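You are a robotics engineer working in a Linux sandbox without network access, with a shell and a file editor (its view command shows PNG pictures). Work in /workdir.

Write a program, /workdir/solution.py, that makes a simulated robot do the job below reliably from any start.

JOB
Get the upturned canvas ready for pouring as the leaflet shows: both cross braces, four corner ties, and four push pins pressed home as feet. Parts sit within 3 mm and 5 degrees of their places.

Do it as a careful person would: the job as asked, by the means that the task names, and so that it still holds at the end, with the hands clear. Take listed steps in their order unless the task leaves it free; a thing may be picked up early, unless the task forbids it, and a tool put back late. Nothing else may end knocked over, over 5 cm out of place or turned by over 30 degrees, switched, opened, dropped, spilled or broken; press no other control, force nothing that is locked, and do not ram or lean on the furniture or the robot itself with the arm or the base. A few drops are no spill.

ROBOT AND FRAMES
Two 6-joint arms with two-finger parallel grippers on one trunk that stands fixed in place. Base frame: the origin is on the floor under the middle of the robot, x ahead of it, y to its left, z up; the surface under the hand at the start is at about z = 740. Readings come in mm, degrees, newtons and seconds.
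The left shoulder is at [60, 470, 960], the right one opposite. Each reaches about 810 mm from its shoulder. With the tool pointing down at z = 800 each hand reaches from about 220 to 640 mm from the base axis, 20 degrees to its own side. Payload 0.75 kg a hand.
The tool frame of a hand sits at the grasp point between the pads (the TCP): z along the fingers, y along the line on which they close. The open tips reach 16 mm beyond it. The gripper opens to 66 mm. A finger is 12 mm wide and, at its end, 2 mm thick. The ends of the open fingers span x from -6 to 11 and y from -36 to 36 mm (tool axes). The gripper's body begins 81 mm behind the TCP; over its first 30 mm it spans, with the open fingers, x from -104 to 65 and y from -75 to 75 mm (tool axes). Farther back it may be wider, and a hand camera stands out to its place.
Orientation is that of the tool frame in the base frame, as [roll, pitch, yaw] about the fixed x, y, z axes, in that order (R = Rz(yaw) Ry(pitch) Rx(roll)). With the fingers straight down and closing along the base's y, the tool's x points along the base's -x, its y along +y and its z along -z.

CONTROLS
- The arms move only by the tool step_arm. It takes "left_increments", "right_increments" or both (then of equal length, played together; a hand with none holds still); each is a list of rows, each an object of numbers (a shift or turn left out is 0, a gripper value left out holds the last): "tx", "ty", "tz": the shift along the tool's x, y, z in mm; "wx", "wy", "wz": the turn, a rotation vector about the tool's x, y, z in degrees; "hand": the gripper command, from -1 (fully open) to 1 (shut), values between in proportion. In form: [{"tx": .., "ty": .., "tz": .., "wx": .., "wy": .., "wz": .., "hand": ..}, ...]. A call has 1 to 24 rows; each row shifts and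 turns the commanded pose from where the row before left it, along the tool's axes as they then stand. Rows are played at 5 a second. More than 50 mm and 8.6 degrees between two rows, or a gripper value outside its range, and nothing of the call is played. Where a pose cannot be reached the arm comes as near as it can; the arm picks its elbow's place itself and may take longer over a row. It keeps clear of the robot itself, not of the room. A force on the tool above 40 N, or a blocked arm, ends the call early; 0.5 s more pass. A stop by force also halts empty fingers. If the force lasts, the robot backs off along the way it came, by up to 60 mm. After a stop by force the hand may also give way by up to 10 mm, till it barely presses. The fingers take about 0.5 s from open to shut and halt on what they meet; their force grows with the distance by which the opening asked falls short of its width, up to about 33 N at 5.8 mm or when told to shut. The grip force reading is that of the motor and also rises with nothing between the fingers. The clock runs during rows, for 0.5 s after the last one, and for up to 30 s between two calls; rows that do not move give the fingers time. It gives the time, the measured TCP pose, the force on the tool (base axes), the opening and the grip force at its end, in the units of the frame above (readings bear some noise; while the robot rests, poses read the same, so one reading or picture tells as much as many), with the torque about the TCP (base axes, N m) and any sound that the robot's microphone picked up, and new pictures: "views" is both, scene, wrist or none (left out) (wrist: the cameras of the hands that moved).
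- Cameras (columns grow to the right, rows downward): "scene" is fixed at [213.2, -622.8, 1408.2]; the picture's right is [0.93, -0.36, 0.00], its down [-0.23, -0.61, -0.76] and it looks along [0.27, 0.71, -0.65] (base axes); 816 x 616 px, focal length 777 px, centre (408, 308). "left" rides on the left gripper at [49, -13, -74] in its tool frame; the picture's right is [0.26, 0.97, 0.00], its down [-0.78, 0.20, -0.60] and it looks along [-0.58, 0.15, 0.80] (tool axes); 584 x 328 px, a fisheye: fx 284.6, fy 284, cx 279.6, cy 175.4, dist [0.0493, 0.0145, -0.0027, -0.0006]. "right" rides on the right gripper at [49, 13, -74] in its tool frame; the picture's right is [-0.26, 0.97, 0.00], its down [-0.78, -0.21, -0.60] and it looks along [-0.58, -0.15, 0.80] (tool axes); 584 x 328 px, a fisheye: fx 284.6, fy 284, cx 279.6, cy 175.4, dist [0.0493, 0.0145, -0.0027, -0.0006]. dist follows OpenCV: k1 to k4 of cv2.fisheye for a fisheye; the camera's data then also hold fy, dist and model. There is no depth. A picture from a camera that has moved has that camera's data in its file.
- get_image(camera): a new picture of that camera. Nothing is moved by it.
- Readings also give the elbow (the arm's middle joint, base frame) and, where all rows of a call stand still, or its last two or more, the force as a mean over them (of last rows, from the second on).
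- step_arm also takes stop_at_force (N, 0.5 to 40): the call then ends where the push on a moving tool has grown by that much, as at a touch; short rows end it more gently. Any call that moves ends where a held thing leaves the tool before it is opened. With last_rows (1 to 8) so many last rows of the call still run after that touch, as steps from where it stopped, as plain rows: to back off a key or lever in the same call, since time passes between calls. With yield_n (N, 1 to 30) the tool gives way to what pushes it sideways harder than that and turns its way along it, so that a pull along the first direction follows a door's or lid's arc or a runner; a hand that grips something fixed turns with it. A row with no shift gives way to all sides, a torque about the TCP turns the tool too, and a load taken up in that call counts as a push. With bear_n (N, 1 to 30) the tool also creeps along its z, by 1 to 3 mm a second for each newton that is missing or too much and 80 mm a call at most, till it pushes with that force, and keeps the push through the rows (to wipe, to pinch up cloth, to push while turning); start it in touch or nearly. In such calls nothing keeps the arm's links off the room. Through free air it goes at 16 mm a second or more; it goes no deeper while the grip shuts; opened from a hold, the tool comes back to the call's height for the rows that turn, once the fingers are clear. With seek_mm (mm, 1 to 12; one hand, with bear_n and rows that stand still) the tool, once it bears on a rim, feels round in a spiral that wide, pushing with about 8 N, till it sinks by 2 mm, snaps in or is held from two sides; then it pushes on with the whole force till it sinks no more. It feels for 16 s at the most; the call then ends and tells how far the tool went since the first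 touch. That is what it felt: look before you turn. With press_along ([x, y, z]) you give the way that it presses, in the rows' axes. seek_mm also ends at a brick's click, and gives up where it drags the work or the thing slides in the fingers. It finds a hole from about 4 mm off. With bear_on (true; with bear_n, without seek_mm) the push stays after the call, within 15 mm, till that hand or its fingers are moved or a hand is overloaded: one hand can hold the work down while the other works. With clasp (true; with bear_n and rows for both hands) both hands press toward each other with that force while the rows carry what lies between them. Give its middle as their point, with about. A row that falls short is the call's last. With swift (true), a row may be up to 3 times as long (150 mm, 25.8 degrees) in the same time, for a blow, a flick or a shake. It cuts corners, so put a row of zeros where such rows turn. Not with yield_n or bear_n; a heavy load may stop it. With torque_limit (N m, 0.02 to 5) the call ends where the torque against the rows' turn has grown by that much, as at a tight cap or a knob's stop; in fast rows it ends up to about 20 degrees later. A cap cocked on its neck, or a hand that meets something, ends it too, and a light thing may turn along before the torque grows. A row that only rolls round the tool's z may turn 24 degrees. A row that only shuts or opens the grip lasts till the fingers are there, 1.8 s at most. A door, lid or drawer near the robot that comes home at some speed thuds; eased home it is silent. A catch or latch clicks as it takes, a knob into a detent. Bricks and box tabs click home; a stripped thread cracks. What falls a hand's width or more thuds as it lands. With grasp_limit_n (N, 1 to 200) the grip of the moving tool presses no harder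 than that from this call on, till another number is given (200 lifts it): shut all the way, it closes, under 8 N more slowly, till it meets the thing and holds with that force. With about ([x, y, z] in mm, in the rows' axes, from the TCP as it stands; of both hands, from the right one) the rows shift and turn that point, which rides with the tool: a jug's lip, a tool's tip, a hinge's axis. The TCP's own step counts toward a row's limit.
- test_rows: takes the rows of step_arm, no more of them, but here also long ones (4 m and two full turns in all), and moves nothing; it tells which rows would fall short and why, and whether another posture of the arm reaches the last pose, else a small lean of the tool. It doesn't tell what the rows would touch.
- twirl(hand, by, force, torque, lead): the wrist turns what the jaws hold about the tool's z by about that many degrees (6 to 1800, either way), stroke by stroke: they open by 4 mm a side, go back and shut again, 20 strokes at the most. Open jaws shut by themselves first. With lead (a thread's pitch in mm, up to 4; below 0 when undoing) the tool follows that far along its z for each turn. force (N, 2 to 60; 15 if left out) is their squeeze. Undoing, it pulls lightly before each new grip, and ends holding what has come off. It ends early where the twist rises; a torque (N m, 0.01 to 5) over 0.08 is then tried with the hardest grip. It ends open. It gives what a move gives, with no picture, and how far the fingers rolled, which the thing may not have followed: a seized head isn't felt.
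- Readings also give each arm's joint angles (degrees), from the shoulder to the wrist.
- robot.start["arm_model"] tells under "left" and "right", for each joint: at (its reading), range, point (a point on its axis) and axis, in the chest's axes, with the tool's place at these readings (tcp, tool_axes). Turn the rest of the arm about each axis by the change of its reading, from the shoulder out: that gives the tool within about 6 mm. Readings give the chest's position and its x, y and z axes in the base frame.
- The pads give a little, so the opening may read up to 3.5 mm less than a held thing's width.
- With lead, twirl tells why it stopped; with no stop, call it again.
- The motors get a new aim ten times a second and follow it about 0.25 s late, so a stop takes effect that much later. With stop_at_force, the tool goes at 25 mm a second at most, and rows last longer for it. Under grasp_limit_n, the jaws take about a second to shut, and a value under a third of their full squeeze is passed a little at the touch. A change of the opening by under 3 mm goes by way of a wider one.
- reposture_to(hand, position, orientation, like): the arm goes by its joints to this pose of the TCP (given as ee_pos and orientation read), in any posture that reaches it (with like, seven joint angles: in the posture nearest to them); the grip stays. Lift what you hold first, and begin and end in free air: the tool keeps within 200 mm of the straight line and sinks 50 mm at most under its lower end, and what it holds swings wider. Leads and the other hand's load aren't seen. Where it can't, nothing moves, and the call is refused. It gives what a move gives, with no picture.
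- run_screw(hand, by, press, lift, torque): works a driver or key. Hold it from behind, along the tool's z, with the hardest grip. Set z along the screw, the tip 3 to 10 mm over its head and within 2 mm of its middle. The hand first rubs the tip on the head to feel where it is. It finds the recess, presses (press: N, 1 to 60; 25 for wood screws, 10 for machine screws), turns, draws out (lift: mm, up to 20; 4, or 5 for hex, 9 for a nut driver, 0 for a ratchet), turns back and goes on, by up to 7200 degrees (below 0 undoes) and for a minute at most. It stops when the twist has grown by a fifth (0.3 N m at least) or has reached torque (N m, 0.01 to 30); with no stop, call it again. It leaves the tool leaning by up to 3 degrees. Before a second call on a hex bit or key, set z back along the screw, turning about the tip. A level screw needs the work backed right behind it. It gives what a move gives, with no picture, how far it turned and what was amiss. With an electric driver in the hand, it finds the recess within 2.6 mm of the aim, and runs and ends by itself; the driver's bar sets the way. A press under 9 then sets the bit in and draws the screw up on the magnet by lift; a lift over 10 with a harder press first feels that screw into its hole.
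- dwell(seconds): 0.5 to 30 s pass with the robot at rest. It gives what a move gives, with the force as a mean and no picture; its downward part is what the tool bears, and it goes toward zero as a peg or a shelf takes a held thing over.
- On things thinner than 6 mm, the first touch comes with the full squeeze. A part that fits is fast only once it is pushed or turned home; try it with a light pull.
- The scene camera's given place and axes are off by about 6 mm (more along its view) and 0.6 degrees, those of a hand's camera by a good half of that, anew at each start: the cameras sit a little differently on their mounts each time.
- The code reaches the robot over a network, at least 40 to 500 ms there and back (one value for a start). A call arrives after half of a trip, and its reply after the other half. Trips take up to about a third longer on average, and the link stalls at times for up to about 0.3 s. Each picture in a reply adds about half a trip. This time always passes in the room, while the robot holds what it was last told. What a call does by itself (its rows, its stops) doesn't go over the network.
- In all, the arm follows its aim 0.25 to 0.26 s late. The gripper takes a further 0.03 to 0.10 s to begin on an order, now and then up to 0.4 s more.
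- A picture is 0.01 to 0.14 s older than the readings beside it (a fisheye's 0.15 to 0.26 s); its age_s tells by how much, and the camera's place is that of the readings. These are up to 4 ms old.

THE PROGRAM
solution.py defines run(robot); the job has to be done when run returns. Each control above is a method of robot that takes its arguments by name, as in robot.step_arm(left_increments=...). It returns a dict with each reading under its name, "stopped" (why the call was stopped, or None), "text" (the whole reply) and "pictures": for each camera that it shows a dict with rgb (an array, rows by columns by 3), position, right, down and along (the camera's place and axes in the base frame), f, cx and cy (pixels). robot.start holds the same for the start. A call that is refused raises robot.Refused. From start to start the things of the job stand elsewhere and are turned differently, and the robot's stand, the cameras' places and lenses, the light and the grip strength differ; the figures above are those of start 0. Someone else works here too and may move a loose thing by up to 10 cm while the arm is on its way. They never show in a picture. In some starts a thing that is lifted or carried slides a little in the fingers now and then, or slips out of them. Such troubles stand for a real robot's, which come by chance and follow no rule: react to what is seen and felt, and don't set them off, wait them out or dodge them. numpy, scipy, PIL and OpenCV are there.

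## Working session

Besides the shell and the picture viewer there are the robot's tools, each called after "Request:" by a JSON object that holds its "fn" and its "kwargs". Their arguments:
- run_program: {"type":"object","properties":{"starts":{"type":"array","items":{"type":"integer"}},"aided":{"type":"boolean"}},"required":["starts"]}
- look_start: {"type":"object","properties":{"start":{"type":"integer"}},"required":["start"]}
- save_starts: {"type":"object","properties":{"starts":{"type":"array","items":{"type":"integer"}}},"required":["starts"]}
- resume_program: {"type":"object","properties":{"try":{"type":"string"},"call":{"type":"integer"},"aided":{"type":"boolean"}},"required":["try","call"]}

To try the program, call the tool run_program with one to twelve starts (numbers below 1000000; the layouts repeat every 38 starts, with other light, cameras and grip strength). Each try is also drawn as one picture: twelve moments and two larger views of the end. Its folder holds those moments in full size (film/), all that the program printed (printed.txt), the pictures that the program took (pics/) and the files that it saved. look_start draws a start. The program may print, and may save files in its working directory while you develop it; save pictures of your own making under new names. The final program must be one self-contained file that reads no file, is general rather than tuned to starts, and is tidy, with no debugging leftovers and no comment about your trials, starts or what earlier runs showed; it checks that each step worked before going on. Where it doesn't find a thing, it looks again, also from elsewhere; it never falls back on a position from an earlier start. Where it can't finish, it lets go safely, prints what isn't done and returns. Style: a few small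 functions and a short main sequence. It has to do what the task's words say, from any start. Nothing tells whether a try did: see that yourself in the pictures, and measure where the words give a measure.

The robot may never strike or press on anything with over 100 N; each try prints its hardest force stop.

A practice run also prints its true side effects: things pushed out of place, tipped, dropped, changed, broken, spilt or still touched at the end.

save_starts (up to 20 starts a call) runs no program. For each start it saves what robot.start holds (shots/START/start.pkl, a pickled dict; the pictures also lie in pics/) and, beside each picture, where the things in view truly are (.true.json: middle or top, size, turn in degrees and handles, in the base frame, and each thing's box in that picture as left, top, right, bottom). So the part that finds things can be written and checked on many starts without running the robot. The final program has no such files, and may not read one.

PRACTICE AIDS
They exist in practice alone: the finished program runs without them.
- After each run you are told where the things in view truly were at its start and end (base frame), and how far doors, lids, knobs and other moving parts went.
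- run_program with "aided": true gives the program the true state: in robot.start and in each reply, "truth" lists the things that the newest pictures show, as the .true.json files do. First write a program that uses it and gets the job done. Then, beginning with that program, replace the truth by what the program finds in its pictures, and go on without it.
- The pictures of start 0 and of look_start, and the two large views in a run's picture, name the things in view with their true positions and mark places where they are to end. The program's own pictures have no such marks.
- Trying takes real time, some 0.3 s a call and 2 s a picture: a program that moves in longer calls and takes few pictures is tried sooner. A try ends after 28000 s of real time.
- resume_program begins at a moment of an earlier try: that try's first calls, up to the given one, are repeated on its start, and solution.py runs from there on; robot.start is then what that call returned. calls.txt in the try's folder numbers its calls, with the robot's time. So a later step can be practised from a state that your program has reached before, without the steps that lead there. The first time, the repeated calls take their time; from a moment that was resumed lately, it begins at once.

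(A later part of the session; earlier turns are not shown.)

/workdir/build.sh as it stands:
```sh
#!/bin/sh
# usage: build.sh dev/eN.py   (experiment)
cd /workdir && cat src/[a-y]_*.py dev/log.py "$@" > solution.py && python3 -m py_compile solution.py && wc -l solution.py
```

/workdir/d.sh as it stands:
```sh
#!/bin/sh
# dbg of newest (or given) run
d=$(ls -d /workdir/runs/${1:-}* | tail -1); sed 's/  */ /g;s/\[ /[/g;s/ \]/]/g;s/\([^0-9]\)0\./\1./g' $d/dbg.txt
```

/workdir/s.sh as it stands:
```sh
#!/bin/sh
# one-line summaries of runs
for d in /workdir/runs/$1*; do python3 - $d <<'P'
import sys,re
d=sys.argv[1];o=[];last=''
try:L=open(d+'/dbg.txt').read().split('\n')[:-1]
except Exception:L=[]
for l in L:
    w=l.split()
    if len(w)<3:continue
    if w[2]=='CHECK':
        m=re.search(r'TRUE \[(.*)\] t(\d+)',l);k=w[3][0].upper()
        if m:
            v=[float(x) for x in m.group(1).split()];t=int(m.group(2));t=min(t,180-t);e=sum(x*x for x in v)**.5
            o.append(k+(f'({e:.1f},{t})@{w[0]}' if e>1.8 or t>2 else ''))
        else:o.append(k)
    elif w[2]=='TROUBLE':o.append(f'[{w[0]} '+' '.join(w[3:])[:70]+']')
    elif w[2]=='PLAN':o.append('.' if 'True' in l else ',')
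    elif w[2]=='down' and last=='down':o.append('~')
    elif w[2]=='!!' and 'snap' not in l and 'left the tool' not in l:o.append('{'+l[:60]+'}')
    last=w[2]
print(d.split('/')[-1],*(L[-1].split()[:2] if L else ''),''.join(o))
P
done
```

Request:
{"fn": "resume_program", "kwargs": {"try": "032_start26", "call": 248, "aided": true}}

```text
start 26: the program ran to its end; ended at 583 s after 72 calls; force stops 0; side effects: none; picture: runs/034_start26/film.png
truly, at the start (base frame, mm): upturned canvas middle [485.0, -48.0, 759.0], turned -90.0 degrees; cross brace middle [485.0, 98.0, 751.0], turned 180.0 degrees; cross brace middle [485.0, 146.0, 751.0], turned 180.0 degrees; corner tie middle [381.0, -229.0, 750.0], turned -102.0 degrees; corner tie middle [451.0, -261.0, 750.0], turned 95.0 degrees; corner tie middle [511.0, -246.0, 750.0], turned -89.0 degrees; corner tie middle [583.0, -228.0, 750.0], turned 103.0 degrees; red push pin middle [407.0, 196.0, 767.0], turned 90.0 degrees; red push pin middle [333.0, 190.0, 749.0], turned 49.0 degrees; red push pin middle [579.0, 333.0, 749.0], turned 82.0 degrees; red push pin middle [337.0, 108.0, 749.0], turned -63.0 degrees; yellow t-shirt middle [462.0, 330.0, 763.0], its own corners (two of the hem, then the upper outer ends) [[371.0, 339.0, 742.0], [420.0, 261.0, 755.0], [487.0, 229.0, 751.0], [460.0, 437.0, 741.0]], the middle of its top edge [553.0, 266.0, 754.0], 24% lying open; prep board middle [485.0, -48.0, 748.0], turned -90.0 degrees
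truly, at the end (base frame, mm): upturned canvas middle [457.0, -48.0, 759.0], turned -90.0 degrees; cross brace middle [457.0, -48.0, 760.0], turned 90.0 degrees; cross brace middle [457.0, -48.0, 760.0], turned 180.0 degrees; corner tie middle [381.0, -229.0, 750.0], turned -102.0 degrees; corner tie middle [451.0, -261.0, 750.0], turned 95.0 degrees; corner tie middle [511.0, -246.0, 750.0], turned -89.0 degrees; corner tie middle [524.0, 18.0, 769.0], turned 134.0 degrees; red push pin middle [407.0, 196.0, 767.0], turned 90.0 degrees; red push pin middle [333.0, 190.0, 749.0], turned 49.0 degrees; red push pin middle [579.0, 333.0, 749.0], turned 82.0 degrees; red push pin middle [337.0, 108.0, 749.0], turned -63.0 degrees; prep board middle [485.0, -48.0, 748.0], turned -90.0 degrees; leaflet middle [737.0, -21.0, 873.0], turned -90.0 degrees; purple t-shirt middle [449.0, -447.0, 761.0], its own corners (two of the hem, then the upper outer ends) [[406.0, -455.0, 745.0], [392.0, -428.0, 742.0], [435.0, -492.0, 741.0], [392.0, -374.0, 741.0]], the middle of its top edge [488.0, -458.0, 746.0], 27% lying open; yellow t-shirt middle [462.0, 330.0, 763.0], its own corners (two of the hem, then the upper outer ends) [[371.0, 339.0, 742.0], [420.0, 261.0, 755.0], [487.0, 229.0, 751.0], [460.0, 437.0, 741.0]], the middle of its top edge [553.0, 266.0, 754.0], 24% lying open; gold paint jar middle [385.0, -735.0, 772.0], turned -83.0 degrees
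```

```bash
cd /workdir; ./d.sh 034_start26 | grep -v -E 'cross|firm' | cut -c1-200
```

```text
248 486s PLAN tie left True 1.94 [457.54 -45.32 768.5] [523.35 20.55 768.5] 24.0 24.0
251 496s sight tie 134 .84 [-.44 -1.29 .3 1.3 .35 .37]
256 502s sight tie 135 .84 [.34 -.23 .02 -.15 -. .01]
260 506s at [-.43 -.16 .12 .05] [-2.8 4.8 2.9]
261 508s shut 18.9 20.0
263 510s held 18.9 98 .77 [-.73 -. .21 -1.45 .23 .17]
263 510s stand [30. 60.] 19.43 6.51
265 513s held 18.9 120 .98 [.1 .01 -.09 1.25 -.12 -.05]
265 513s canvas 165 .9 [.69 .02 -.23 -.14 .07 -.03]
265 513s lined [-28.52 -63.56 -25.16 -.32] [-1.43 .11]
276 524s held 18.9 107 .92 [.09 .11 -.09 .82 -.05 .03]
276 524s canvas 100 .95 [.34 .33 .09 -.01 -. .03]
276 524s lined [.14 .16 3. .25] [-.9 .41]
288 535s down [1.63 .38 3.84 .29 .21 .04] [-1.6 1. 9.4]
290 538s stand [30. 60.] 19.95 9.2
292 539s held 18.9 119 .98 [-.08 -.08 .06 -.15 .15 -.09]
292 539s canvas 221 .95 [-.82 -.36 -.49 .02 .01 -.23]
292 539s lined [-33.98 -58.79 -36.38 -.59] [.82 -.08]
301 548s held 18.9 105 .91 [.02 .08 -.02 .74 -.02 .01]
301 548s canvas 104 .99 [1.02 .32 .54 -.01 -.01 .24]
301 548s lined [.17 .05 1.12 -.01] [-.79 .32]
310 556s down [-.29 -.14 -.51 .68 .43 -.05] [-2.9 2. 3.8]
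314 563s viewpoints left 3.92
316 570s canvas 325 .96 [.18 1.92 .41 .16 .13 -.23]
320 583s canvas 166 .97 [.54 .5 -.3 .01 -.21 .07]
320 583s CHECK tie 249 .78 [.51 .05 .07 .01 .18 -.18] TRUE [1. -. .5] t0
```

```bash
cd /workdir
./build.sh; rm -rf old/src_035; cp -r src old/src_035
```

```text
1739 solution.py
```

Request:
{"fn": "run_program", "kwargs": {"starts": [28,30,35,37,38,39,40,41,42,43,46,48], "aided": true}}

```text
start 28: the program ran to its end; ended at 1062 s after 617 calls; force stops 0; side effects: none; picture: runs/035_start28/film.png
truly, at the start (base frame, mm): upturned canvas middle [435.0, 2.0, 759.0], turned -90.0 degrees; cross brace middle [435.0, 148.0, 751.0], turned -180.0 degrees; cross brace middle [435.0, 196.0, 751.0], turned -180.0 degrees; corner tie middle [325.0, -191.0, 750.0], turned 148.0 degrees; corner tie middle [409.0, -196.0, 750.0], turned -92.0 degrees; corner tie middle [461.0, -196.0, 750.0], turned -89.0 degrees; corner tie middle [513.0, -196.0, 750.0], turned -94.0 degrees; red push pin middle [264.0, 28.0, 749.0], turned -10.0 degrees; red push pin middle [287.0, 239.0, 749.0], turned -78.0 degrees; red push pin middle [577.0, 228.0, 757.0], turned -63.0 degrees; red push pin middle [623.0, 298.0, 749.0], turned -92.0 degrees; prep board middle [435.0, 2.0, 748.0], turned -90.0 degrees; yellow t-shirt middle [412.0, 380.0, 763.0], its own corners (two of the hem, then the upper outer ends) [[321.0, 389.0, 742.0], [370.0, 311.0, 755.0], [437.0, 279.0, 751.0], [410.0, 487.0, 741.0]], the middle of its top edge [503.0, 316.0, 754.0], 24% lying open; purple t-shirt middle [399.0, -397.0, 761.0], its own corners (two of the hem, then the upper outer ends) [[356.0, -405.0, 745.0], [342.0, -378.0, 742.0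], [385.0, -442.0, 741.0], [342.0, -324.0, 741.0]], the middle of its top edge [438.0, -408.0, 746.0], 27% lying open; leaflet middle [686.0, 26.0, 873.0], turned -90.0 degrees
truly, at the end (base frame, mm): upturned canvas middle [436.0, 2.0, 759.0], turned -91.0 degrees; cross brace middle [436.0, 2.0, 760.0], turned 89.0 degrees; cross brace middle [436.0, 2.0, 760.0], turned 179.0 degrees; corner tie middle [369.0, -62.0, 769.0], turned -46.0 degrees; corner tie middle [371.0, 69.0, 769.0], turned 44.0 degrees; corner tie middle [503.0, 67.0, 769.0], turned -45.0 degrees; corner tie middle [501.0, -64.0, 769.0], turned -136.0 degrees; red push pin middle [526.0, -91.0, 775.0], turned -129.0 degrees; red push pin middle [529.0, 93.0, 775.0], turned -83.0 degrees; red push pin middle [345.0, 96.0, 775.0], turned 16.0 degrees; red push pin middle [342.0, -88.0, 775.0], turned -144.0 degrees; teal paint jar middle [350.0, -600.0, 772.0], turned -100.0 degrees; purple t-shirt middle [399.0, -397.0, 761.0], its own corners (two of the hem, then the upper outer ends) [[356.0, -405.0, 745.0], [342.0, -378.0, 742.0], [385.0, -442.0, 741.0], [342.0, -324.0, 741.0]], the middle of its top edge [438.0, -408.0, 746.0], 27% lying open; gold paint jar middle [335.0, -685.0, 772.0], turned -83.0 degrees; yellow t-shirt middle [412.0, 380.0, 763.0], its own corners (two of the hem, then the upper outer ends) [[321.0, 389.0, 742.0], [370.0, 311.0, 755.0], [437.0, 279.0, 751.0], [410.0, 487.0, 741.0]], the middle of its top edge [503.0, 316.0, 754.0], 24% lying open; pink paint jar middle [425.0, -665.0, 772.0], turned -87.0 degrees
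truly, parts that move: brown carton left bottom flap turns from 90 (shut) to 0 (open) degrees: 0 at the start, 0 to 0 on the way, 0 at the end; brown carton front bottom flap turns from 90 (shut) to 0 (open) degrees: 0 at the start, 0 to 0 on the way, 0 at the end
Both braces, four ties and four pins are in place.

start 30: the program ran to its end; ended at 3157 s after 1685 calls; force stops 1, the hardest at 40 N; side effects: none; picture: runs/035_start30/film.png
truly, at the start (base frame, mm): upturned canvas middle [435.0, -48.0, 759.0], turned -90.0 degrees; cross brace middle [435.0, 98.0, 751.0], turned -180.0 degrees; cross brace middle [435.0, 146.0, 751.0], turned -180.0 degrees; corner tie middle [323.0, -275.0, 750.0], turned -43.0 degrees; corner tie middle [409.0, -246.0, 750.0], turned -92.0 degrees; corner tie middle [461.0, -246.0, 750.0], turned -89.0 degrees; corner tie middle [513.0, -246.0, 750.0], turned -94.0 degrees; red push pin middle [648.0, 264.0, 749.0], turned 35.0 degrees; red push pin middle [643.0, 209.0, 749.0], turned -107.0 degrees; red push pin middle [579.0, 114.0, 752.0], turned -85.0 degrees; red push pin middle [533.0, 287.0, 749.0], turned 30.0 degrees; prep board middle [435.0, -48.0, 748.0], turned -90.0 degrees; purple t-shirt middle [399.0, -447.0, 761.0], its own corners (two of the hem, then the upper outer ends) [[356.0, -455.0, 745.0], [342.0, -428.0, 742.0], [385.0, -492.0, 741.0], [342.0, -374.0, 741.0]], the middle of its top edge [438.0, -458.0, 746.0], 27% lying open; leaflet middle [695.0, -34.0, 873.0], turned -89.0 degrees
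truly, at the end (base frame, mm): upturned canvas middle [409.0, 44.0, 765.0], turned -113.0 degrees; cross brace middle [409.0, 44.0, 766.0], turned 67.0 degrees; cross brace middle [409.0, 44.0, 766.0], turned 156.0 degrees; corner tie middle [375.0, 130.0, 779.0], turned -158.0 degrees; corner tie middle [443.0, -43.0, 772.0], turned 21.0 degrees; corner tie middle [496.0, 78.0, 777.0], turned -68.0 degrees; corner tie middle [322.0, 9.0, 774.0], turned -68.0 degrees; red push pin middle [530.0, 91.0, 783.0], turned -126.0 degrees; red push pin middle [340.0, 18.0, 771.0], turned -157.0 degrees; red push pin middle [457.0, -77.0, 776.0], turned 7.0 degrees; red push pin middle [361.0, 165.0, 786.0], turned -152.0 degrees; purple t-shirt middle [399.0, -447.0, 761.0], its own corners (two of the hem, then the upper outer ends) [[356.0, -455.0, 745.0], [342.0, -428.0, 742.0], [385.0, -492.0, 741.0], [342.0, -374.0, 741.0]], the middle of its top edge [438.0, -458.0, 746.0], 27% lying open; teal paint jar middle [350.0, -650.0, 772.0], turned -100.0 degrees; gold paint jar middle [335.0, -735.0, 772.0], turned -83.0 degrees; yellow t-shirt middle [412.0, 330.0, 763.0], its own corners (two of the hem, then the upper outer ends) [[321.0, 339.0, 742.0], [370.0, 261.0, 755.0], [437.0, 229.0, 751.0], [410.0, 437.0, 741.0]], the middle of its top edge [503.0, 266.0, 754.0], 24% lying open; pink paint jar middle [425.0, -715.0, 772.0], turned -87.0 degrees
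Not fitted: pin
What went wrong: the pin sits badly in the fingers; the pin did not find its hole; stopped in row 1 (left hand): the force on the tool passed its limit at 40 N (the readings are from after the stop); the commanded pose is now the measured one; the canvas is no longer where it was seen

start 35: the program ran to its end; ended at 1040 s after 600 calls; force stops 0; side effects: none; picture: runs/035_start35/film.png
truly, at the start (base frame, mm): upturned canvas middle [415.0, -48.0, 759.0], turned 2.0 degrees; cross brace middle [385.0, 98.0, 751.0], turned -180.0 degrees; cross brace middle [385.0, 146.0, 751.0], turned -180.0 degrees; corner tie middle [261.0, -185.0, 750.0], turned 96.0 degrees; corner tie middle [325.0, -248.0, 750.0], turned 88.0 degrees; corner tie middle [383.0, -264.0, 750.0], turned -58.0 degrees; corner tie middle [501.0, -234.0, 750.0], turned -102.0 degrees; red push pin middle [243.0, 151.0, 751.0], turned -62.0 degrees; red push pin middle [482.0, 246.0, 749.0], turned 175.0 degrees; red push pin middle [530.0, 203.0, 749.0], turned -92.0 degrees; red push pin middle [504.0, 96.0, 755.0], turned -85.0 degrees; prep board middle [385.0, -48.0, 748.0], turned -90.0 degrees; leaflet middle [647.0, -75.0, 873.0], turned -89.0 degrees; yellow t-shirt middle [362.0, 330.0, 763.0], its own corners (two of the hem, then the upper outer ends) [[271.0, 339.0, 742.0], [320.0, 261.0, 755.0], [387.0, 229.0, 751.0], [360.0, 437.0, 741.0]], the middle of its top edge [453.0, 266.0, 754.0], 24% lying open; purple t-shirt middle [349.0, -447.0, 761.0], its own corners (two of the hem, then the upper outer ends) [[306.0, -455.0, 745.0], [292.0, -428.0, 742.0], [335.0, -492.0, 741.0], [292.0, -374.0, 741.0]], the middle of its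 top edge [388.0, -458.0, 746.0], 27% lying open; folded teal t-shirt middle [600.0, -429.0, 770.0], turned -89.0 degrees
truly, at the end (base frame, mm): upturned canvas middle [415.0, -47.0, 759.0], turned 2.0 degrees; cross brace middle [415.0, -47.0, 760.0], turned 92.0 degrees; cross brace middle [415.0, -47.0, 760.0], turned 2.0 degrees; corner tie middle [478.0, 22.0, 769.0], turned 137.0 degrees; corner tie middle [346.0, 17.0, 769.0], turned -132.0 degrees; corner tie middle [483.0, -110.0, 769.0], turned 47.0 degrees; corner tie middle [352.0, -115.0, 769.0], turned -43.0 degrees; red push pin middle [319.0, 41.0, 775.0], turned -176.0 degrees; red push pin middle [510.0, -135.0, 775.0], turned 27.0 degrees; red push pin middle [326.0, -143.0, 775.0], turned 106.0 degrees; red push pin middle [503.0, 48.0, 775.0], turned 117.0 degrees; purple t-shirt middle [349.0, -447.0, 761.0], its own corners (two of the hem, then the upper outer ends) [[306.0, -455.0, 745.0], [292.0, -428.0, 742.0], [335.0, -492.0, 741.0], [292.0, -374.0, 741.0]], the middle of its top edge [388.0, -458.0, 746.0], 27% lying open; teal paint jar middle [300.0, -650.0, 772.0], turned -100.0 degrees; yellow t-shirt middle [362.0, 330.0, 763.0], its own corners (two of the hem, then the upper outer ends) [[271.0, 339.0, 742.0], [320.0, 261.0, 755.0], [387.0, 229.0, 751.0], [360.0, 437.0, 741.0]], the middle of its top edge [453.0, 266.0, 754.0], 24% lying open; pink paint jar middle [375.0, -715.0, 772.0], turned -87.0 degrees; gold paint jar middle [285.0, -735.0, 772.0], turned -83.0 degrees
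Both braces, four ties and four pins are in place.

start 37: the program ran to its end; ended at 2010 s after 1052 calls; force stops 0; side effects: prep pin1 on the floor; picture: runs/035_start37/film.png
truly, at the start (base frame, mm): upturned canvas middle [485.0, -48.0, 759.0], turned -90.0 degrees; cross brace middle [485.0, 98.0, 751.0], turned -180.0 degrees; cross brace middle [485.0, 146.0, 751.0], turned -180.0 degrees; corner tie middle [384.0, -232.0, 750.0], turned -121.0 degrees; corner tie middle [459.0, -246.0, 750.0], turned -92.0 degrees; corner tie middle [511.0, -246.0, 750.0], turned -89.0 degrees; corner tie middle [563.0, -246.0, 750.0], turned -94.0 degrees; red push pin middle [358.0, 43.0, 759.0], turned -4.0 degrees; red push pin middle [459.0, 196.0, 767.0], turned 90.0 degrees; red push pin middle [659.0, 222.0, 749.0], turned 80.0 degrees; red push pin middle [622.0, 182.0, 753.0], turned -89.0 degrees; prep board middle [485.0, -48.0, 748.0], turned -90.0 degrees; yellow t-shirt middle [462.0, 330.0, 763.0], its own corners (two of the hem, then the upper outer ends) [[371.0, 339.0, 742.0], [420.0, 261.0, 755.0], [487.0, 229.0, 751.0], [460.0, 437.0, 741.0]], the middle of its top edge [553.0, 266.0, 754.0], 24% lying open; purple t-shirt middle [449.0, -447.0, 761.0], its own corners (two of the hem, then the upper outer ends) [[406.0, -455.0, 745.0], [392.0, -428.0, 742.0], [435.0, -492.0, 741.0], [392.0, -374.0, 741.0]], the middle of its top edge [488.0, -458.0, 746.0], 27% lying open
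truly, at the end (base frame, mm): upturned canvas middle [487.0, -48.0, 759.0], turned -90.0 degrees; cross brace middle [487.0, -49.0, 760.0], turned 90.0 degrees; cross brace middle [487.0, -49.0, 760.0], turned -180.0 degrees; corner tie middle [422.0, -114.0, 769.0], turned -45.0 degrees; corner tie middle [553.0, 18.0, 769.0], turned 135.0 degrees; corner tie middle [421.0, 17.0, 769.0], turned -135.0 degrees; corner tie middle [553.0, -115.0, 769.0], turned -135.0 degrees; red push pin middle [579.0, 43.0, 775.0], turned -35.0 degrees; red push pin middle [395.0, 44.0, 775.0], turned -26.0 degrees; red push pin middle [579.0, -141.0, 775.0], turned -9.0 degrees; teal paint jar middle [400.0, -650.0, 772.0], turned -100.0 degrees; purple t-shirt middle [449.0, -447.0, 761.0], its own corners (two of the hem, then the upper outer ends) [[406.0, -455.0, 745.0], [392.0, -428.0, 742.0], [435.0, -492.0, 741.0], [392.0, -374.0, 741.0]], the middle of its top edge [488.0, -458.0, 746.0], 27% lying open; gold paint jar middle [385.0, -735.0, 772.0], turned -83.0 degrees; pink paint jar middle [475.0, -715.0, 772.0], turned -87.0 degrees; shipping label middle [620.0, -670.0, 815.0], turned -90.0 degrees; label feeder middle [646.0, -670.0, 777.0], turned -90.0 degrees
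Not fitted: pin
What went wrong: the upper brace is no longer where it was seen; the pin sits badly in the fingers; a pin is no longer where it was seen; no pin can be found; no pin can be reached

start 38: the program ran to its end; ended at 1186 s after 690 calls; force stops 1, the hardest at 40 N; side effects: none; picture: runs/035_start38/film.png
truly, at the start (base frame, mm): upturned canvas middle [412.0, -4.0, 759.0], turned -1.0 degrees; cross brace middle [435.0, 148.0, 751.0], turned -180.0 degrees; cross brace middle [435.0, 196.0, 751.0], turned -180.0 degrees; corner tie middle [317.0, -197.0, 750.0], turned -119.0 degrees; corner tie middle [534.0, -215.0, 750.0], turned -145.0 degrees; corner tie middle [461.0, -196.0, 750.0], turned -89.0 degrees; corner tie middle [551.0, -103.0, 750.0], turned 94.0 degrees; red push pin middle [659.0, 285.0, 749.0], turned -118.0 degrees; red push pin middle [574.0, 168.0, 753.0], turned -57.0 degrees; red push pin middle [272.0, 210.0, 749.0], turned 110.0 degrees; red push pin middle [605.0, 241.0, 749.0], turned 88.0 degrees; yellow t-shirt middle [412.0, 380.0, 763.0], its own corners (two of the hem, then the upper outer ends) [[321.0, 389.0, 742.0], [370.0, 311.0, 755.0], [437.0, 279.0, 751.0], [410.0, 487.0, 741.0]], the middle of its top edge [503.0, 316.0, 754.0], 24% lying open; prep board middle [435.0, 2.0, 748.0], turned -90.0 degrees; leaflet middle [693.0, 2.0, 873.0], turned -90.0 degrees
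truly, at the end (base frame, mm): upturned canvas middle [414.0, -6.0, 759.0], turned 0.0 degrees; cross brace middle [414.0, -6.0, 760.0], turned 90.0 degrees; cross brace middle [414.0, -6.0, 760.0], turned 179.0 degrees; corner tie middle [348.0, 61.0, 769.0], turned 45.0 degrees; corner tie middle [347.0, -72.0, 769.0], turned 135.0 degrees; corner tie middle [479.0, -73.0, 769.0], turned 45.0 degrees; corner tie middle [480.0, 59.0, 769.0], turned 135.0 degrees; red push pin middle [323.0, 86.0, 775.0], turned 16.0 degrees; red push pin middle [507.0, 85.0, 775.0], turned 102.0 degrees; red push pin middle [505.0, -99.0, 775.0], turned 61.0 degrees; red push pin middle [321.0, -98.0, 775.0], turned 85.0 degrees; teal paint jar middle [350.0, -600.0, 772.0], turned -100.0 degrees; purple t-shirt middle [399.0, -397.0, 761.0], its own corners (two of the hem, then the upper outer ends) [[356.0, -405.0, 745.0], [342.0, -378.0, 742.0], [385.0, -442.0, 741.0], [342.0, -324.0, 741.0]], the middle of its top edge [438.0, -408.0, 746.0], 27% lying open; gold paint jar middle [335.0, -685.0, 772.0], turned -83.0 degrees; yellow t-shirt middle [412.0, 380.0, 763.0], its own corners (two of the hem, then the upper outer ends) [[321.0, 389.0, 742.0], [370.0, 311.0, 755.0], [437.0, 279.0, 751.0], [410.0, 487.0, 741.0]], the middle of its top edge [503.0, 316.0, 754.0], 24% lying open; pink paint jar middle [425.0, -665.0, 772.0], turned -87.0 degrees
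Both braces, four ties and four pins are in place.

start 39: the program ran to its end; ended at 1153 s after 653 calls; force stops 0; side effects: none; picture: runs/035_start39/film.png
truly, at the start (base frame, mm): upturned canvas middle [485.0, -48.0, 759.0], turned -90.0 degrees; cross brace middle [485.0, 98.0, 751.0], turned -180.0 degrees; cross brace middle [485.0, 146.0, 751.0], turned -180.0 degrees; corner tie middle [407.0, -246.0, 750.0], turned -87.0 degrees; corner tie middle [450.0, -221.0, 750.0], turned 81.0 degrees; corner tie middle [511.0, -246.0, 750.0], turned -89.0 degrees; corner tie middle [346.0, -225.0, 749.0], turned -81.0 degrees; red push pin middle [347.0, 42.0, 752.0], turned -57.0 degrees; red push pin middle [323.0, 97.0, 749.0], turned 31.0 degrees; red push pin middle [374.0, 112.0, 755.0], turned -173.0 degrees; red push pin middle [362.0, 160.0, 755.0], turned -176.0 degrees; yellow t-shirt middle [462.0, 330.0, 763.0], its own corners (two of the hem, then the upper outer ends) [[371.0, 339.0, 742.0], [420.0, 261.0, 755.0], [487.0, 229.0, 751.0], [460.0, 437.0, 741.0]], the middle of its top edge [553.0, 266.0, 754.0], 24% lying open; prep board middle [485.0, -48.0, 748.0], turned -90.0 degrees; purple t-shirt middle [449.0, -447.0, 761.0], its own corners (two of the hem, then the upper outer ends) [[406.0, -455.0, 745.0], [392.0, -428.0, 742.0], [435.0, -492.0, 741.0], [392.0, -374.0, 741.0]], the middle of its top edge [488.0, -458.0, 746.0], 27% lying open
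truly, at the end (base frame, mm): upturned canvas middle [487.0, -48.0, 759.0], turned -90.0 degrees; cross brace middle [486.0, -49.0, 760.0], turned 90.0 degrees; cross brace middle [487.0, -49.0, 760.0], turned 180.0 degrees; corner tie middle [552.0, -115.0, 769.0], turned 45.0 degrees; corner tie middle [553.0, 17.0, 769.0], turned 135.0 degrees; corner tie middle [421.0, 18.0, 769.0], turned 45.0 degrees; corner tie middle [420.0, -114.0, 769.0], turned -45.0 degrees; red push pin middle [394.0, -140.0, 775.0], turned -11.0 degrees; red push pin middle [395.0, 44.0, 775.0], turned -27.0 degrees; red push pin middle [578.0, -141.0, 775.0], turned 72.0 degrees; red push pin middle [579.0, 43.0, 775.0], turned -102.0 degrees; teal paint jar middle [400.0, -650.0, 772.0], turned -100.0 degrees; purple t-shirt middle [449.0, -447.0, 761.0], its own corners (two of the hem, then the upper outer ends) [[406.0, -455.0, 745.0], [392.0, -428.0, 742.0], [435.0, -492.0, 741.0], [392.0, -374.0, 741.0]], the middle of its top edge [488.0, -458.0, 746.0], 27% lying open; gold paint jar middle [385.0, -735.0, 772.0], turned -83.0 degrees; yellow t-shirt middle [462.0, 330.0, 763.0], its own corners (two of the hem, then the upper outer ends) [[371.0, 339.0, 742.0], [420.0, 261.0, 755.0], [487.0, 229.0, 751.0], [460.0, 437.0, 741.0]], the middle of its top edge [553.0, 266.0, 754.0], 24% lying open; shipping label middle [620.0, -670.0, 815.0], turned -90.0 degrees
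Both braces, four ties and four pins are in place.

start 40: the program ran to its end; ended at 1312 s after 682 calls; force stops 0; side effects: none; picture: runs/035_start40/film.png
truly, at the start (base frame, mm): upturned canvas middle [385.0, -48.0, 759.0], turned -90.0 degrees; cross brace middle [385.0, 98.0, 751.0], turned -180.0 degrees; cross brace middle [385.0, 146.0, 751.0], turned -180.0 degrees; corner tie middle [272.0, -226.0, 750.0], turned 50.0 degrees; corner tie middle [359.0, -246.0, 750.0], turned -92.0 degrees; corner tie middle [411.0, -246.0, 750.0], turned -89.0 degrees; corner tie middle [463.0, -246.0, 750.0], turned -94.0 degrees; red push pin middle [237.0, 168.0, 749.0], turned 57.0 degrees; red push pin middle [236.0, 105.0, 749.0], turned 93.0 degrees; red push pin middle [531.0, 178.0, 753.0], turned -84.0 degrees; red push pin middle [483.0, 323.0, 749.0], turned -20.0 degrees; prep board middle [385.0, -48.0, 748.0], turned -90.0 degrees; yellow t-shirt middle [362.0, 330.0, 763.0], its own corners (two of the hem, then the upper outer ends) [[271.0, 339.0, 742.0], [320.0, 261.0, 755.0], [387.0, 229.0, 751.0], [360.0, 437.0, 741.0]], the middle of its top edge [453.0, 266.0, 754.0], 24% lying open; leaflet middle [643.0, -48.0, 873.0], turned -90.0 degrees
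truly, at the end (base frame, mm): upturned canvas middle [384.0, -48.0, 759.0], turned -90.0 degrees; cross brace middle [384.0, -48.0, 760.0], turned 90.0 degrees; cross brace middle [385.0, -48.0, 760.0], turned 180.0 degrees; corner tie middle [318.0, -114.0, 769.0], turned -45.0 degrees; corner tie middle [450.0, -115.0, 769.0], turned -135.0 degrees; corner tie middle [318.0, 18.0, 769.0], turned 45.0 degrees; corner tie middle [451.0, 17.0, 769.0], turned -45.0 degrees; red push pin middle [293.0, 44.0, 775.0], turned -132.0 degrees; red push pin middle [476.0, -141.0, 775.0], turned 63.0 degrees; red push pin middle [292.0, -140.0, 775.0], turned 38.0 degrees; red push pin middle [477.0, 43.0, 775.0], turned -118.0 degrees; purple t-shirt middle [349.0, -447.0, 761.0], its own corners (two of the hem, then the upper outer ends) [[306.0, -455.0, 745.0], [292.0, -428.0, 742.0], [335.0, -492.0, 741.0], [292.0, -374.0, 741.0]], the middle of its top edge [388.0, -458.0, 746.0], 27% lying open; teal paint jar middle [300.0, -650.0, 772.0], turned -100.0 degrees; yellow t-shirt middle [362.0, 330.0, 763.0], its own corners (two of the hem, then the upper outer ends) [[271.0, 339.0, 742.0], [320.0, 261.0, 755.0], [387.0, 229.0, 751.0], [360.0, 437.0, 741.0]], the middle of its top edge [453.0, 266.0, 754.0], 24% lying open; pink paint jar middle [375.0, -715.0, 772.0], turned -87.0 degrees; gold paint jar middle [285.0, -735.0, 772.0], turned -83.0 degrees
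Both braces, four ties and four pins are in place.

start 41: the program ran to its end; ended at 2156 s after 939 calls; force stops 0; side effects: none; picture: runs/035_start41/film.png
truly, at the start (base frame, mm): upturned canvas middle [385.0, -48.0, 759.0], turned -90.0 degrees; cross brace middle [385.0, 98.0, 751.0], turned -180.0 degrees; cross brace middle [385.0, 146.0, 751.0], turned -180.0 degrees; corner tie middle [280.0, -223.0, 750.0], turned 79.0 degrees; corner tie middle [340.0, -267.0, 750.0], turned 110.0 degrees; corner tie middle [411.0, -246.0, 750.0], turned -89.0 degrees; corner tie middle [463.0, -246.0, 750.0], turned -94.0 degrees; red push pin middle [221.0, -40.0, 749.0], turned 122.0 degrees; red push pin middle [603.0, 259.0, 749.0], turned -52.0 degrees; red push pin middle [517.0, -15.0, 758.0], turned 125.0 degrees; red push pin middle [542.0, 197.0, 749.0], turned -119.0 degrees; yellow t-shirt middle [362.0, 330.0, 763.0], its own corners (two of the hem, then the upper outer ends) [[271.0, 339.0, 742.0], [320.0, 261.0, 755.0], [387.0, 229.0, 751.0], [360.0, 437.0, 741.0]], the middle of its top edge [453.0, 266.0, 754.0], 24% lying open; prep board middle [385.0, -48.0, 748.0], turned -90.0 degrees; leaflet middle [650.0, -61.0, 873.0], turned -90.0 degrees; purple t-shirt middle [349.0, -447.0, 761.0], its own corners (two of the hem, then the upper outer ends) [[306.0, -455.0, 745.0], [292.0, -428.0, 742.0], [335.0, -492.0, 741.0], [292.0, -374.0, 741.0]], the middle of its top edge [388.0, -458.0, 746.0], 27% lying open
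truly, at the end (base frame, mm): upturned canvas middle [387.0, -47.0, 759.0], turned -91.0 degrees; cross brace middle [387.0, -47.0, 760.0], turned -91.0 degrees; cross brace middle [387.0, -47.0, 760.0], turned 179.0 degrees; corner tie middle [452.0, -113.0, 769.0], turned 45.0 degrees; corner tie middle [453.0, 18.0, 769.0], turned 134.0 degrees; corner tie middle [322.0, 20.0, 769.0], turned 45.0 degrees; corner tie middle [320.0, -111.0, 769.0], turned -46.0 degrees; red push pin middle [294.0, -138.0, 775.0], turned -138.0 degrees; red push pin middle [478.0, -140.0, 775.0], turned -73.0 degrees; red push pin middle [296.0, 46.0, 775.0], turned 3.0 degrees; red push pin middle [480.0, 44.0, 775.0], turned -117.0 degrees; purple t-shirt middle [349.0, -447.0, 761.0], its own corners (two of the hem, then the upper outer ends) [[306.0, -455.0, 745.0], [292.0, -428.0, 742.0], [335.0, -492.0, 741.0], [292.0, -374.0, 741.0]], the middle of its top edge [388.0, -458.0, 746.0], 27% lying open; teal paint jar middle [300.0, -650.0, 772.0], turned -100.0 degrees; yellow t-shirt middle [362.0, 330.0, 763.0], its own corners (two of the hem, then the upper outer ends) [[271.0, 339.0, 742.0], [320.0, 261.0, 755.0], [387.0, 229.0, 751.0], [360.0, 437.0, 741.0]], the middle of its top edge [453.0, 266.0, 754.0], 24% lying open; pink paint jar middle [375.0, -715.0, 772.0], turned -87.0 degrees; gold paint jar middle [285.0, -735.0, 772.0], turned -83.0 degrees
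Both braces, four ties and four pins are in place.

start 42: the program ran to its end; ended at 974 s after 613 calls; force stops 0; side effects: none; picture: runs/035_start42/film.png
truly, at the start (base frame, mm): upturned canvas middle [435.0, 2.0, 759.0], turned -90.0 degrees; cross brace middle [435.0, 148.0, 751.0], turned 180.0 degrees; cross brace middle [435.0, 196.0, 751.0], turned 180.0 degrees; corner tie middle [328.0, -233.0, 750.0], turned 152.0 degrees; corner tie middle [354.0, -139.0, 750.0], turned 8.0 degrees; corner tie middle [461.0, -196.0, 750.0], turned -89.0 degrees; corner tie middle [513.0, -196.0, 750.0], turned -94.0 degrees; red push pin middle [357.0, 246.0, 767.0], turned 90.0 degrees; red push pin middle [632.0, 360.0, 749.0], turned 20.0 degrees; red push pin middle [301.0, 213.0, 752.0], turned -104.0 degrees; red push pin middle [533.0, 355.0, 749.0], turned 99.0 degrees; prep board middle [435.0, 2.0, 748.0], turned -90.0 degrees; yellow t-shirt middle [412.0, 380.0, 763.0], its own corners (two of the hem, then the upper outer ends) [[321.0, 389.0, 742.0], [370.0, 311.0, 755.0], [437.0, 279.0, 751.0], [410.0, 487.0, 741.0]], the middle of its top edge [503.0, 316.0, 754.0], 24% lying open; leaflet middle [684.0, 11.0, 873.0], turned -89.0 degrees; purple t-shirt middle [399.0, -397.0, 761.0], its own corners (two of the hem, then the upper outer ends) [[356.0, -405.0, 745.0], [342.0, -378.0, 742.0], [385.0, -442.0, 741.0], [342.0, -324.0, 741.0]], the middle of its top edge [438.0, -408.0, 746.0], 27% lying open
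truly, at the end (base frame, mm): upturned canvas middle [436.0, 1.0, 759.0], turned -90.0 degrees; cross brace middle [436.0, 1.0, 760.0], turned 90.0 degrees; cross brace middle [436.0, 1.0, 760.0], turned 0.0 degrees; corner tie middle [502.0, -66.0, 769.0], turned -135.0 degrees; corner tie middle [369.0, -65.0, 769.0], turned -46.0 degrees; corner tie middle [502.0, 66.0, 769.0], turned 135.0 degrees; corner tie middle [370.0, 68.0, 769.0], turned -135.0 degrees; red push pin middle [344.0, 93.0, 775.0], turned 87.0 degrees; red push pin middle [528.0, 92.0, 775.0], turned -121.0 degrees; red push pin middle [343.0, -91.0, 775.0], turned 141.0 degrees; red push pin middle [527.0, -92.0, 775.0], turned 83.0 degrees; teal paint jar middle [350.0, -600.0, 772.0], turned -100.0 degrees; gold paint jar middle [335.0, -685.0, 772.0], turned -83.0 degrees; purple t-shirt middle [399.0, -397.0, 761.0], its own corners (two of the hem, then the upper outer ends) [[356.0, -405.0, 745.0], [342.0, -378.0, 742.0], [385.0, -442.0, 741.0], [342.0, -324.0, 741.0]], the middle of its top edge [438.0, -408.0, 746.0], 27% lying open; yellow t-shirt middle [412.0, 380.0, 763.0], its own corners (two of the hem, then the upper outer ends) [[321.0, 389.0, 742.0], [370.0, 311.0, 755.0], [437.0, 279.0, 751.0], [410.0, 487.0, 741.0]], the middle of its top edge [503.0, 316.0, 754.0], 24% lying open; pink paint jar middle [425.0, -665.0, 772.0], turned -87.0 degrees
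Both braces, four ties and four pins are in place.

start 43: the program ran to its end; ended at 1431 s after 777 calls; force stops 0; side effects: none; picture: runs/035_start43/film.png
truly, at the start (base frame, mm): upturned canvas middle [435.0, 2.0, 759.0], turned -90.0 degrees; cross brace middle [435.0, 148.0, 751.0], turned -180.0 degrees; cross brace middle [435.0, 196.0, 751.0], turned -180.0 degrees; corner tie middle [357.0, -196.0, 750.0], turned -87.0 degrees; corner tie middle [409.0, -196.0, 750.0], turned -92.0 degrees; corner tie middle [461.0, -196.0, 750.0], turned -89.0 degrees; corner tie middle [512.0, -233.0, 750.0], turned 89.0 degrees; red push pin middle [271.0, -30.0, 749.0], turned 115.0 degrees; red push pin middle [634.0, 291.0, 749.0], turned -51.0 degrees; red push pin middle [586.0, 235.0, 759.0], turned 122.0 degrees; red push pin middle [548.0, 202.0, 755.0], turned -128.0 degrees; prep board middle [435.0, 2.0, 748.0], turned -90.0 degrees; purple t-shirt middle [399.0, -397.0, 761.0], its own corners (two of the hem, then the upper outer ends) [[356.0, -405.0, 745.0], [342.0, -378.0, 742.0], [385.0, -442.0, 741.0], [342.0, -324.0, 741.0]], the middle of its top edge [438.0, -408.0, 746.0], 27% lying open; yellow t-shirt middle [412.0, 380.0, 763.0], its own corners (two of the hem, then the upper outer ends) [[321.0, 389.0, 742.0], [370.0, 311.0, 755.0], [437.0, 279.0, 751.0], [410.0, 487.0, 741.0]], the middle of its top edge [503.0, 316.0, 754.0], 24% lying open
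truly, at the end (base frame, mm): upturned canvas middle [436.0, 0.0, 759.0], turned -89.0 degrees; cross brace middle [436.0, 0.0, 760.0], turned 91.0 degrees; cross brace middle [436.0, 0.0, 760.0], turned -180.0 degrees; corner tie middle [501.0, 66.0, 769.0], turned -44.0 degrees; corner tie middle [502.0, -65.0, 769.0], turned 45.0 degrees; corner tie middle [369.0, 66.0, 769.0], turned -135.0 degrees; corner tie middle [370.0, -66.0, 769.0], turned -45.0 degrees; red push pin middle [527.0, 93.0, 776.0], turned -131.0 degrees; red push pin middle [345.0, -93.0, 775.0], turned -134.0 degrees; red push pin middle [529.0, -91.0, 775.0], turned 97.0 degrees; teal paint jar middle [350.0, -600.0, 772.0], turned -100.0 degrees; yellow t-shirt middle [412.0, 380.0, 763.0], its own corners (two of the hem, then the upper outer ends) [[321.0, 389.0, 742.0], [370.0, 311.0, 755.0], [437.0, 279.0, 751.0], [410.0, 487.0, 741.0]], the middle of its top edge [503.0, 316.0, 754.0], 24% lying open; gold paint jar middle [335.0, -685.0, 772.0], turned -83.0 degrees; purple t-shirt middle [399.0, -397.0, 761.0], its own corners (two of the hem, then the upper outer ends) [[356.0, -405.0, 745.0], [342.0, -378.0, 742.0], [385.0, -442.0, 741.0], [342.0, -324.0, 741.0]], the middle of its top edge [438.0, -408.0, 746.0], 27% lying open; pink paint jar middle [425.0, -665.0, 772.0], turned -87.0 degrees; shipping label middle [570.0, -620.0, 815.0], turned -90.0 degrees
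Both braces, four ties and four pins are in place.

start 46: the program ran to its end; ended at 1121 s after 645 calls; force stops 0; side effects: none; picture: runs/035_start46/film.png
truly, at the start (base frame, mm): upturned canvas middle [435.0, 2.0, 759.0], turned -90.0 degrees; cross brace middle [435.0, 148.0, 751.0], turned 180.0 degrees; cross brace middle [435.0, 196.0, 751.0], turned 180.0 degrees; corner tie middle [357.0, -196.0, 750.0], turned -87.0 degrees; corner tie middle [403.0, -178.0, 750.0], turned 83.0 degrees; corner tie middle [509.0, -187.0, 750.0], turned -69.0 degrees; corner tie middle [303.0, -213.0, 750.0], turned -107.0 degrees; red push pin middle [559.0, 192.0, 755.0], turned 163.0 degrees; red push pin middle [529.0, 297.0, 749.0], turned -176.0 degrees; red push pin middle [313.0, 172.0, 755.0], turned -86.0 degrees; red push pin middle [669.0, 277.0, 749.0], turned -20.0 degrees; yellow t-shirt middle [412.0, 380.0, 763.0], its own corners (two of the hem, then the upper outer ends) [[321.0, 389.0, 742.0], [370.0, 311.0, 755.0], [437.0, 279.0, 751.0], [410.0, 487.0, 741.0]], the middle of its top edge [503.0, 316.0, 754.0], 24% lying open; prep board middle [435.0, 2.0, 748.0], turned -90.0 degrees; purple t-shirt middle [399.0, -397.0, 761.0], its own corners (two of the hem, then the upper outer ends) [[356.0, -405.0, 745.0], [342.0, -378.0, 742.0], [385.0, -442.0, 741.0], [342.0, -324.0, 741.0]], the middle of its top edge [438.0, -408.0, 746.0], 27% lying open; leaflet middle [693.0, 2.0, 873.0], turned -90.0 degrees
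truly, at the end (base frame, mm): upturned canvas middle [437.0, 2.0, 759.0], turned -91.0 degrees; cross brace middle [437.0, 2.0, 760.0], turned 89.0 degrees; cross brace middle [436.0, 2.0, 760.0], turned -1.0 degrees; corner tie middle [502.0, -64.0, 769.0], turned 45.0 degrees; corner tie middle [503.0, 68.0, 769.0], turned 134.0 degrees; corner tie middle [370.0, -63.0, 769.0], turned -46.0 degrees; corner tie middle [372.0, 69.0, 769.0], turned 45.0 degrees; red push pin middle [346.0, 95.0, 775.0], turned -71.0 degrees; red push pin middle [528.0, -91.0, 775.0], turned 115.0 degrees; red push pin middle [530.0, 93.0, 775.0], turned 133.0 degrees; red push pin middle [344.0, -88.0, 775.0], turned -38.0 degrees; teal paint jar middle [350.0, -600.0, 772.0], turned -100.0 degrees; purple t-shirt middle [399.0, -397.0, 761.0], its own corners (two of the hem, then the upper outer ends) [[356.0, -405.0, 745.0], [342.0, -378.0, 742.0], [385.0, -442.0, 741.0], [342.0, -324.0, 741.0]], the middle of its top edge [438.0, -408.0, 746.0], 27% lying open; gold paint jar middle [335.0, -685.0, 772.0], turned -83.0 degrees; yellow t-shirt middle [412.0, 380.0, 763.0], its own corners (two of the hem, then the upper outer ends) [[321.0, 389.0, 742.0], [370.0, 311.0, 755.0], [437.0, 279.0, 751.0], [410.0, 487.0, 741.0]], the middle of its top edge [503.0, 316.0, 754.0], 24% lying open; pink paint jar middle [425.0, -665.0, 772.0], turned -87.0 degrees
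truly, parts that move: brown carton left bottom flap turns from 90 (shut) to 0 (open) degrees: 0 at the start, 0 to 0 on the way, 0 at the end
Both braces, four ties and four pins are in place.

start 48: the program ran to its end; ended at 1387 s after 801 calls; force stops 0; side effects: none; picture: runs/035_start48/film.png
truly, at the start (base frame, mm): upturned canvas middle [435.0, 2.0, 759.0], turned -90.0 degrees; cross brace middle [435.0, 148.0, 751.0], turned -180.0 degrees; cross brace middle [435.0, 196.0, 751.0], turned -180.0 degrees; corner tie middle [324.0, -216.0, 750.0], turned -93.0 degrees; corner tie middle [409.0, -196.0, 750.0], turned -92.0 degrees; corner tie middle [461.0, -196.0, 750.0], turned -89.0 degrees; corner tie middle [513.0, -196.0, 750.0], turned -94.0 degrees; red push pin middle [297.0, 25.0, 752.0], turned -43.0 degrees; red push pin middle [327.0, 131.0, 755.0], turned 42.0 degrees; red push pin middle [604.0, 318.0, 749.0], turned -63.0 degrees; red push pin middle [583.0, 193.0, 749.0], turned -64.0 degrees; prep board middle [435.0, 2.0, 748.0], turned -90.0 degrees; purple t-shirt middle [399.0, -397.0, 761.0], its own corners (two of the hem, then the upper outer ends) [[356.0, -405.0, 745.0], [342.0, -378.0, 742.0], [385.0, -442.0, 741.0], [342.0, -324.0, 741.0]], the middle of its top edge [438.0, -408.0, 746.0], 27% lying open; yellow t-shirt middle [412.0, 380.0, 763.0], its own corners (two of the hem, then the upper outer ends) [[321.0, 389.0, 742.0], [370.0, 311.0, 755.0], [437.0, 279.0, 751.0], [410.0, 487.0, 741.0]], the middle of its top edge [503.0, 316.0, 754.0], 24% lying open; leaflet middle [693.0, 2.0, 873.0], turned -90.0 degrees
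truly, at the end (base frame, mm): upturned canvas middle [440.0, -1.0, 759.0], turned -91.0 degrees; cross brace middle [440.0, -1.0, 760.0], turned 89.0 degrees; cross brace middle [440.0, -1.0, 760.0], turned -1.0 degrees; corner tie middle [375.0, 66.0, 769.0], turned 44.0 degrees; corner tie middle [507.0, 64.0, 769.0], turned 134.0 degrees; corner tie middle [505.0, -68.0, 769.0], turned -136.0 degrees; corner tie middle [373.0, -67.0, 769.0], turned -46.0 degrees; red push pin middle [349.0, 92.0, 775.0], turned -150.0 degrees; red push pin middle [533.0, 90.0, 775.0], turned -7.0 degrees; red push pin middle [531.0, -94.0, 775.0], turned 61.0 degrees; red push pin middle [346.0, -92.0, 775.0], turned -20.0 degrees; teal paint jar middle [350.0, -600.0, 772.0], turned -100.0 degrees; purple t-shirt middle [399.0, -397.0, 761.0], its own corners (two of the hem, then the upper outer ends) [[356.0, -405.0, 745.0], [342.0, -378.0, 742.0], [385.0, -442.0, 741.0], [342.0, -324.0, 741.0]], the middle of its top edge [438.0, -408.0, 746.0], 27% lying open; gold paint jar middle [335.0, -685.0, 772.0], turned -83.0 degrees; yellow t-shirt middle [412.0, 380.0, 763.0], its own corners (two of the hem, then the upper outer ends) [[321.0, 389.0, 742.0], [370.0, 311.0, 755.0], [437.0, 279.0, 751.0], [410.0, 487.0, 741.0]], the middle of its top edge [503.0, 316.0, 754.0], 24% lying open; pink paint jar middle [425.0, -665.0, 772.0], turned -87.0 degrees
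Both braces, four ties and four pins are in place.
```

```bash
cd /workdir; ./s.sh 035
```

```text
035_start28 616 1057s ..L.U,.T.T.T.T,,,.P,.P,,.P,,.P
035_start30 1684 3153s .L..U,.T.T.T.T,,.{414 656s !! ['the left wrist leant on something, up to 8 N']}{416 659s !! ['the left wrist leant on something, up to 9 N']}[426 the pin sits badly in the fingers]..[490 the pin sits badly in the fingers]..[562 the pin did not find its hole]..P.,.[722 the pin sits badly in the fingers]..[804 the pin did not find its hole]..P,,.{925 1663s !! ['the left wrist leant on something, up to 7 N'}..{952 1708s !! ['stopped in row 1 (left hand): the force on th}[961 stopped in row 1 (left hand): the force on the tool passed its limit a]..[1050 the pin did not find its hole]..P,,.[1203 the pin did not find its hole]..[1279 the pin did not find its hole]..[1359 the pin did not find its hole]..[1430 the pin did not find its hole]..[1519 the pin did not find its hole]..[1593 the canvas is no longer where it was seen]..[1681 the pin did not find its hole]
035_start35 599 1036s ..L...U.T.T.T.T,,..P(0.7,3)@399,,.P.P,,.P
035_start37 1051 1991s ...{120 212s !! ['heard: thud']}L,[133 the upper brace is no longer where it was seen].U,.T.T.T.T..[462 the pin sits badly in the fingers]....,,.P,,.P.[707 a pin is no longer where it was seen],,.P[811 no pin can be found][835 no pin can be found][859 no pin can be found][883 no pin can be found][907 no pin can be reached][931 no pin can be found][955 no pin can be found][979 no pin can be found][1003 no pin can be found][1027 no pin can be found][1051 no pin can be found]
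035_start38 689 1180s .L..U,.T.T.T.T,,.P,,.P,,.P,,.{607 1015s !! ['stopped in row 1 (left hand): the force on th}[615 stopped in row 1 (left hand): the force on the tool passed its limit a]..P
035_start39 652 1148s .L.U,.T.T.T..T..P,.P,,.P,,.P
035_start40 681 1308s ..L.U,.T.T.T.T..P,,...P,,...P,,.P
035_start41 938 2152s .L.U,.T.T.T.T..[340 the fingers did not get round the pin]....[428 the pin is no longer where it was seen],,.[517 the pin has slipped],,.P,,...P,,.[789 the pin sits badly in the fingers],[821 a pin is no longer where it was seen]..P..P
035_start42 612 968s .L..U,.T.T.T.T..P,,.P..P..P
035_start43 776 1426s ..L.U,.T.T.T.T,,.[420 the pin sits badly in the fingers]..,,.P,,.P,,.P,,.P
035_start46 644 1115s ..L..U,.T.T.T.T..P,,.P,,.P,,....P
035_start48 800 1383s .L(6.1,6)@100[100 the lower brace is not in its place]...L.U,.T.T.T.T.,,..P,,.P.P,.[693 the fingers did not get round the pin],,.P
```

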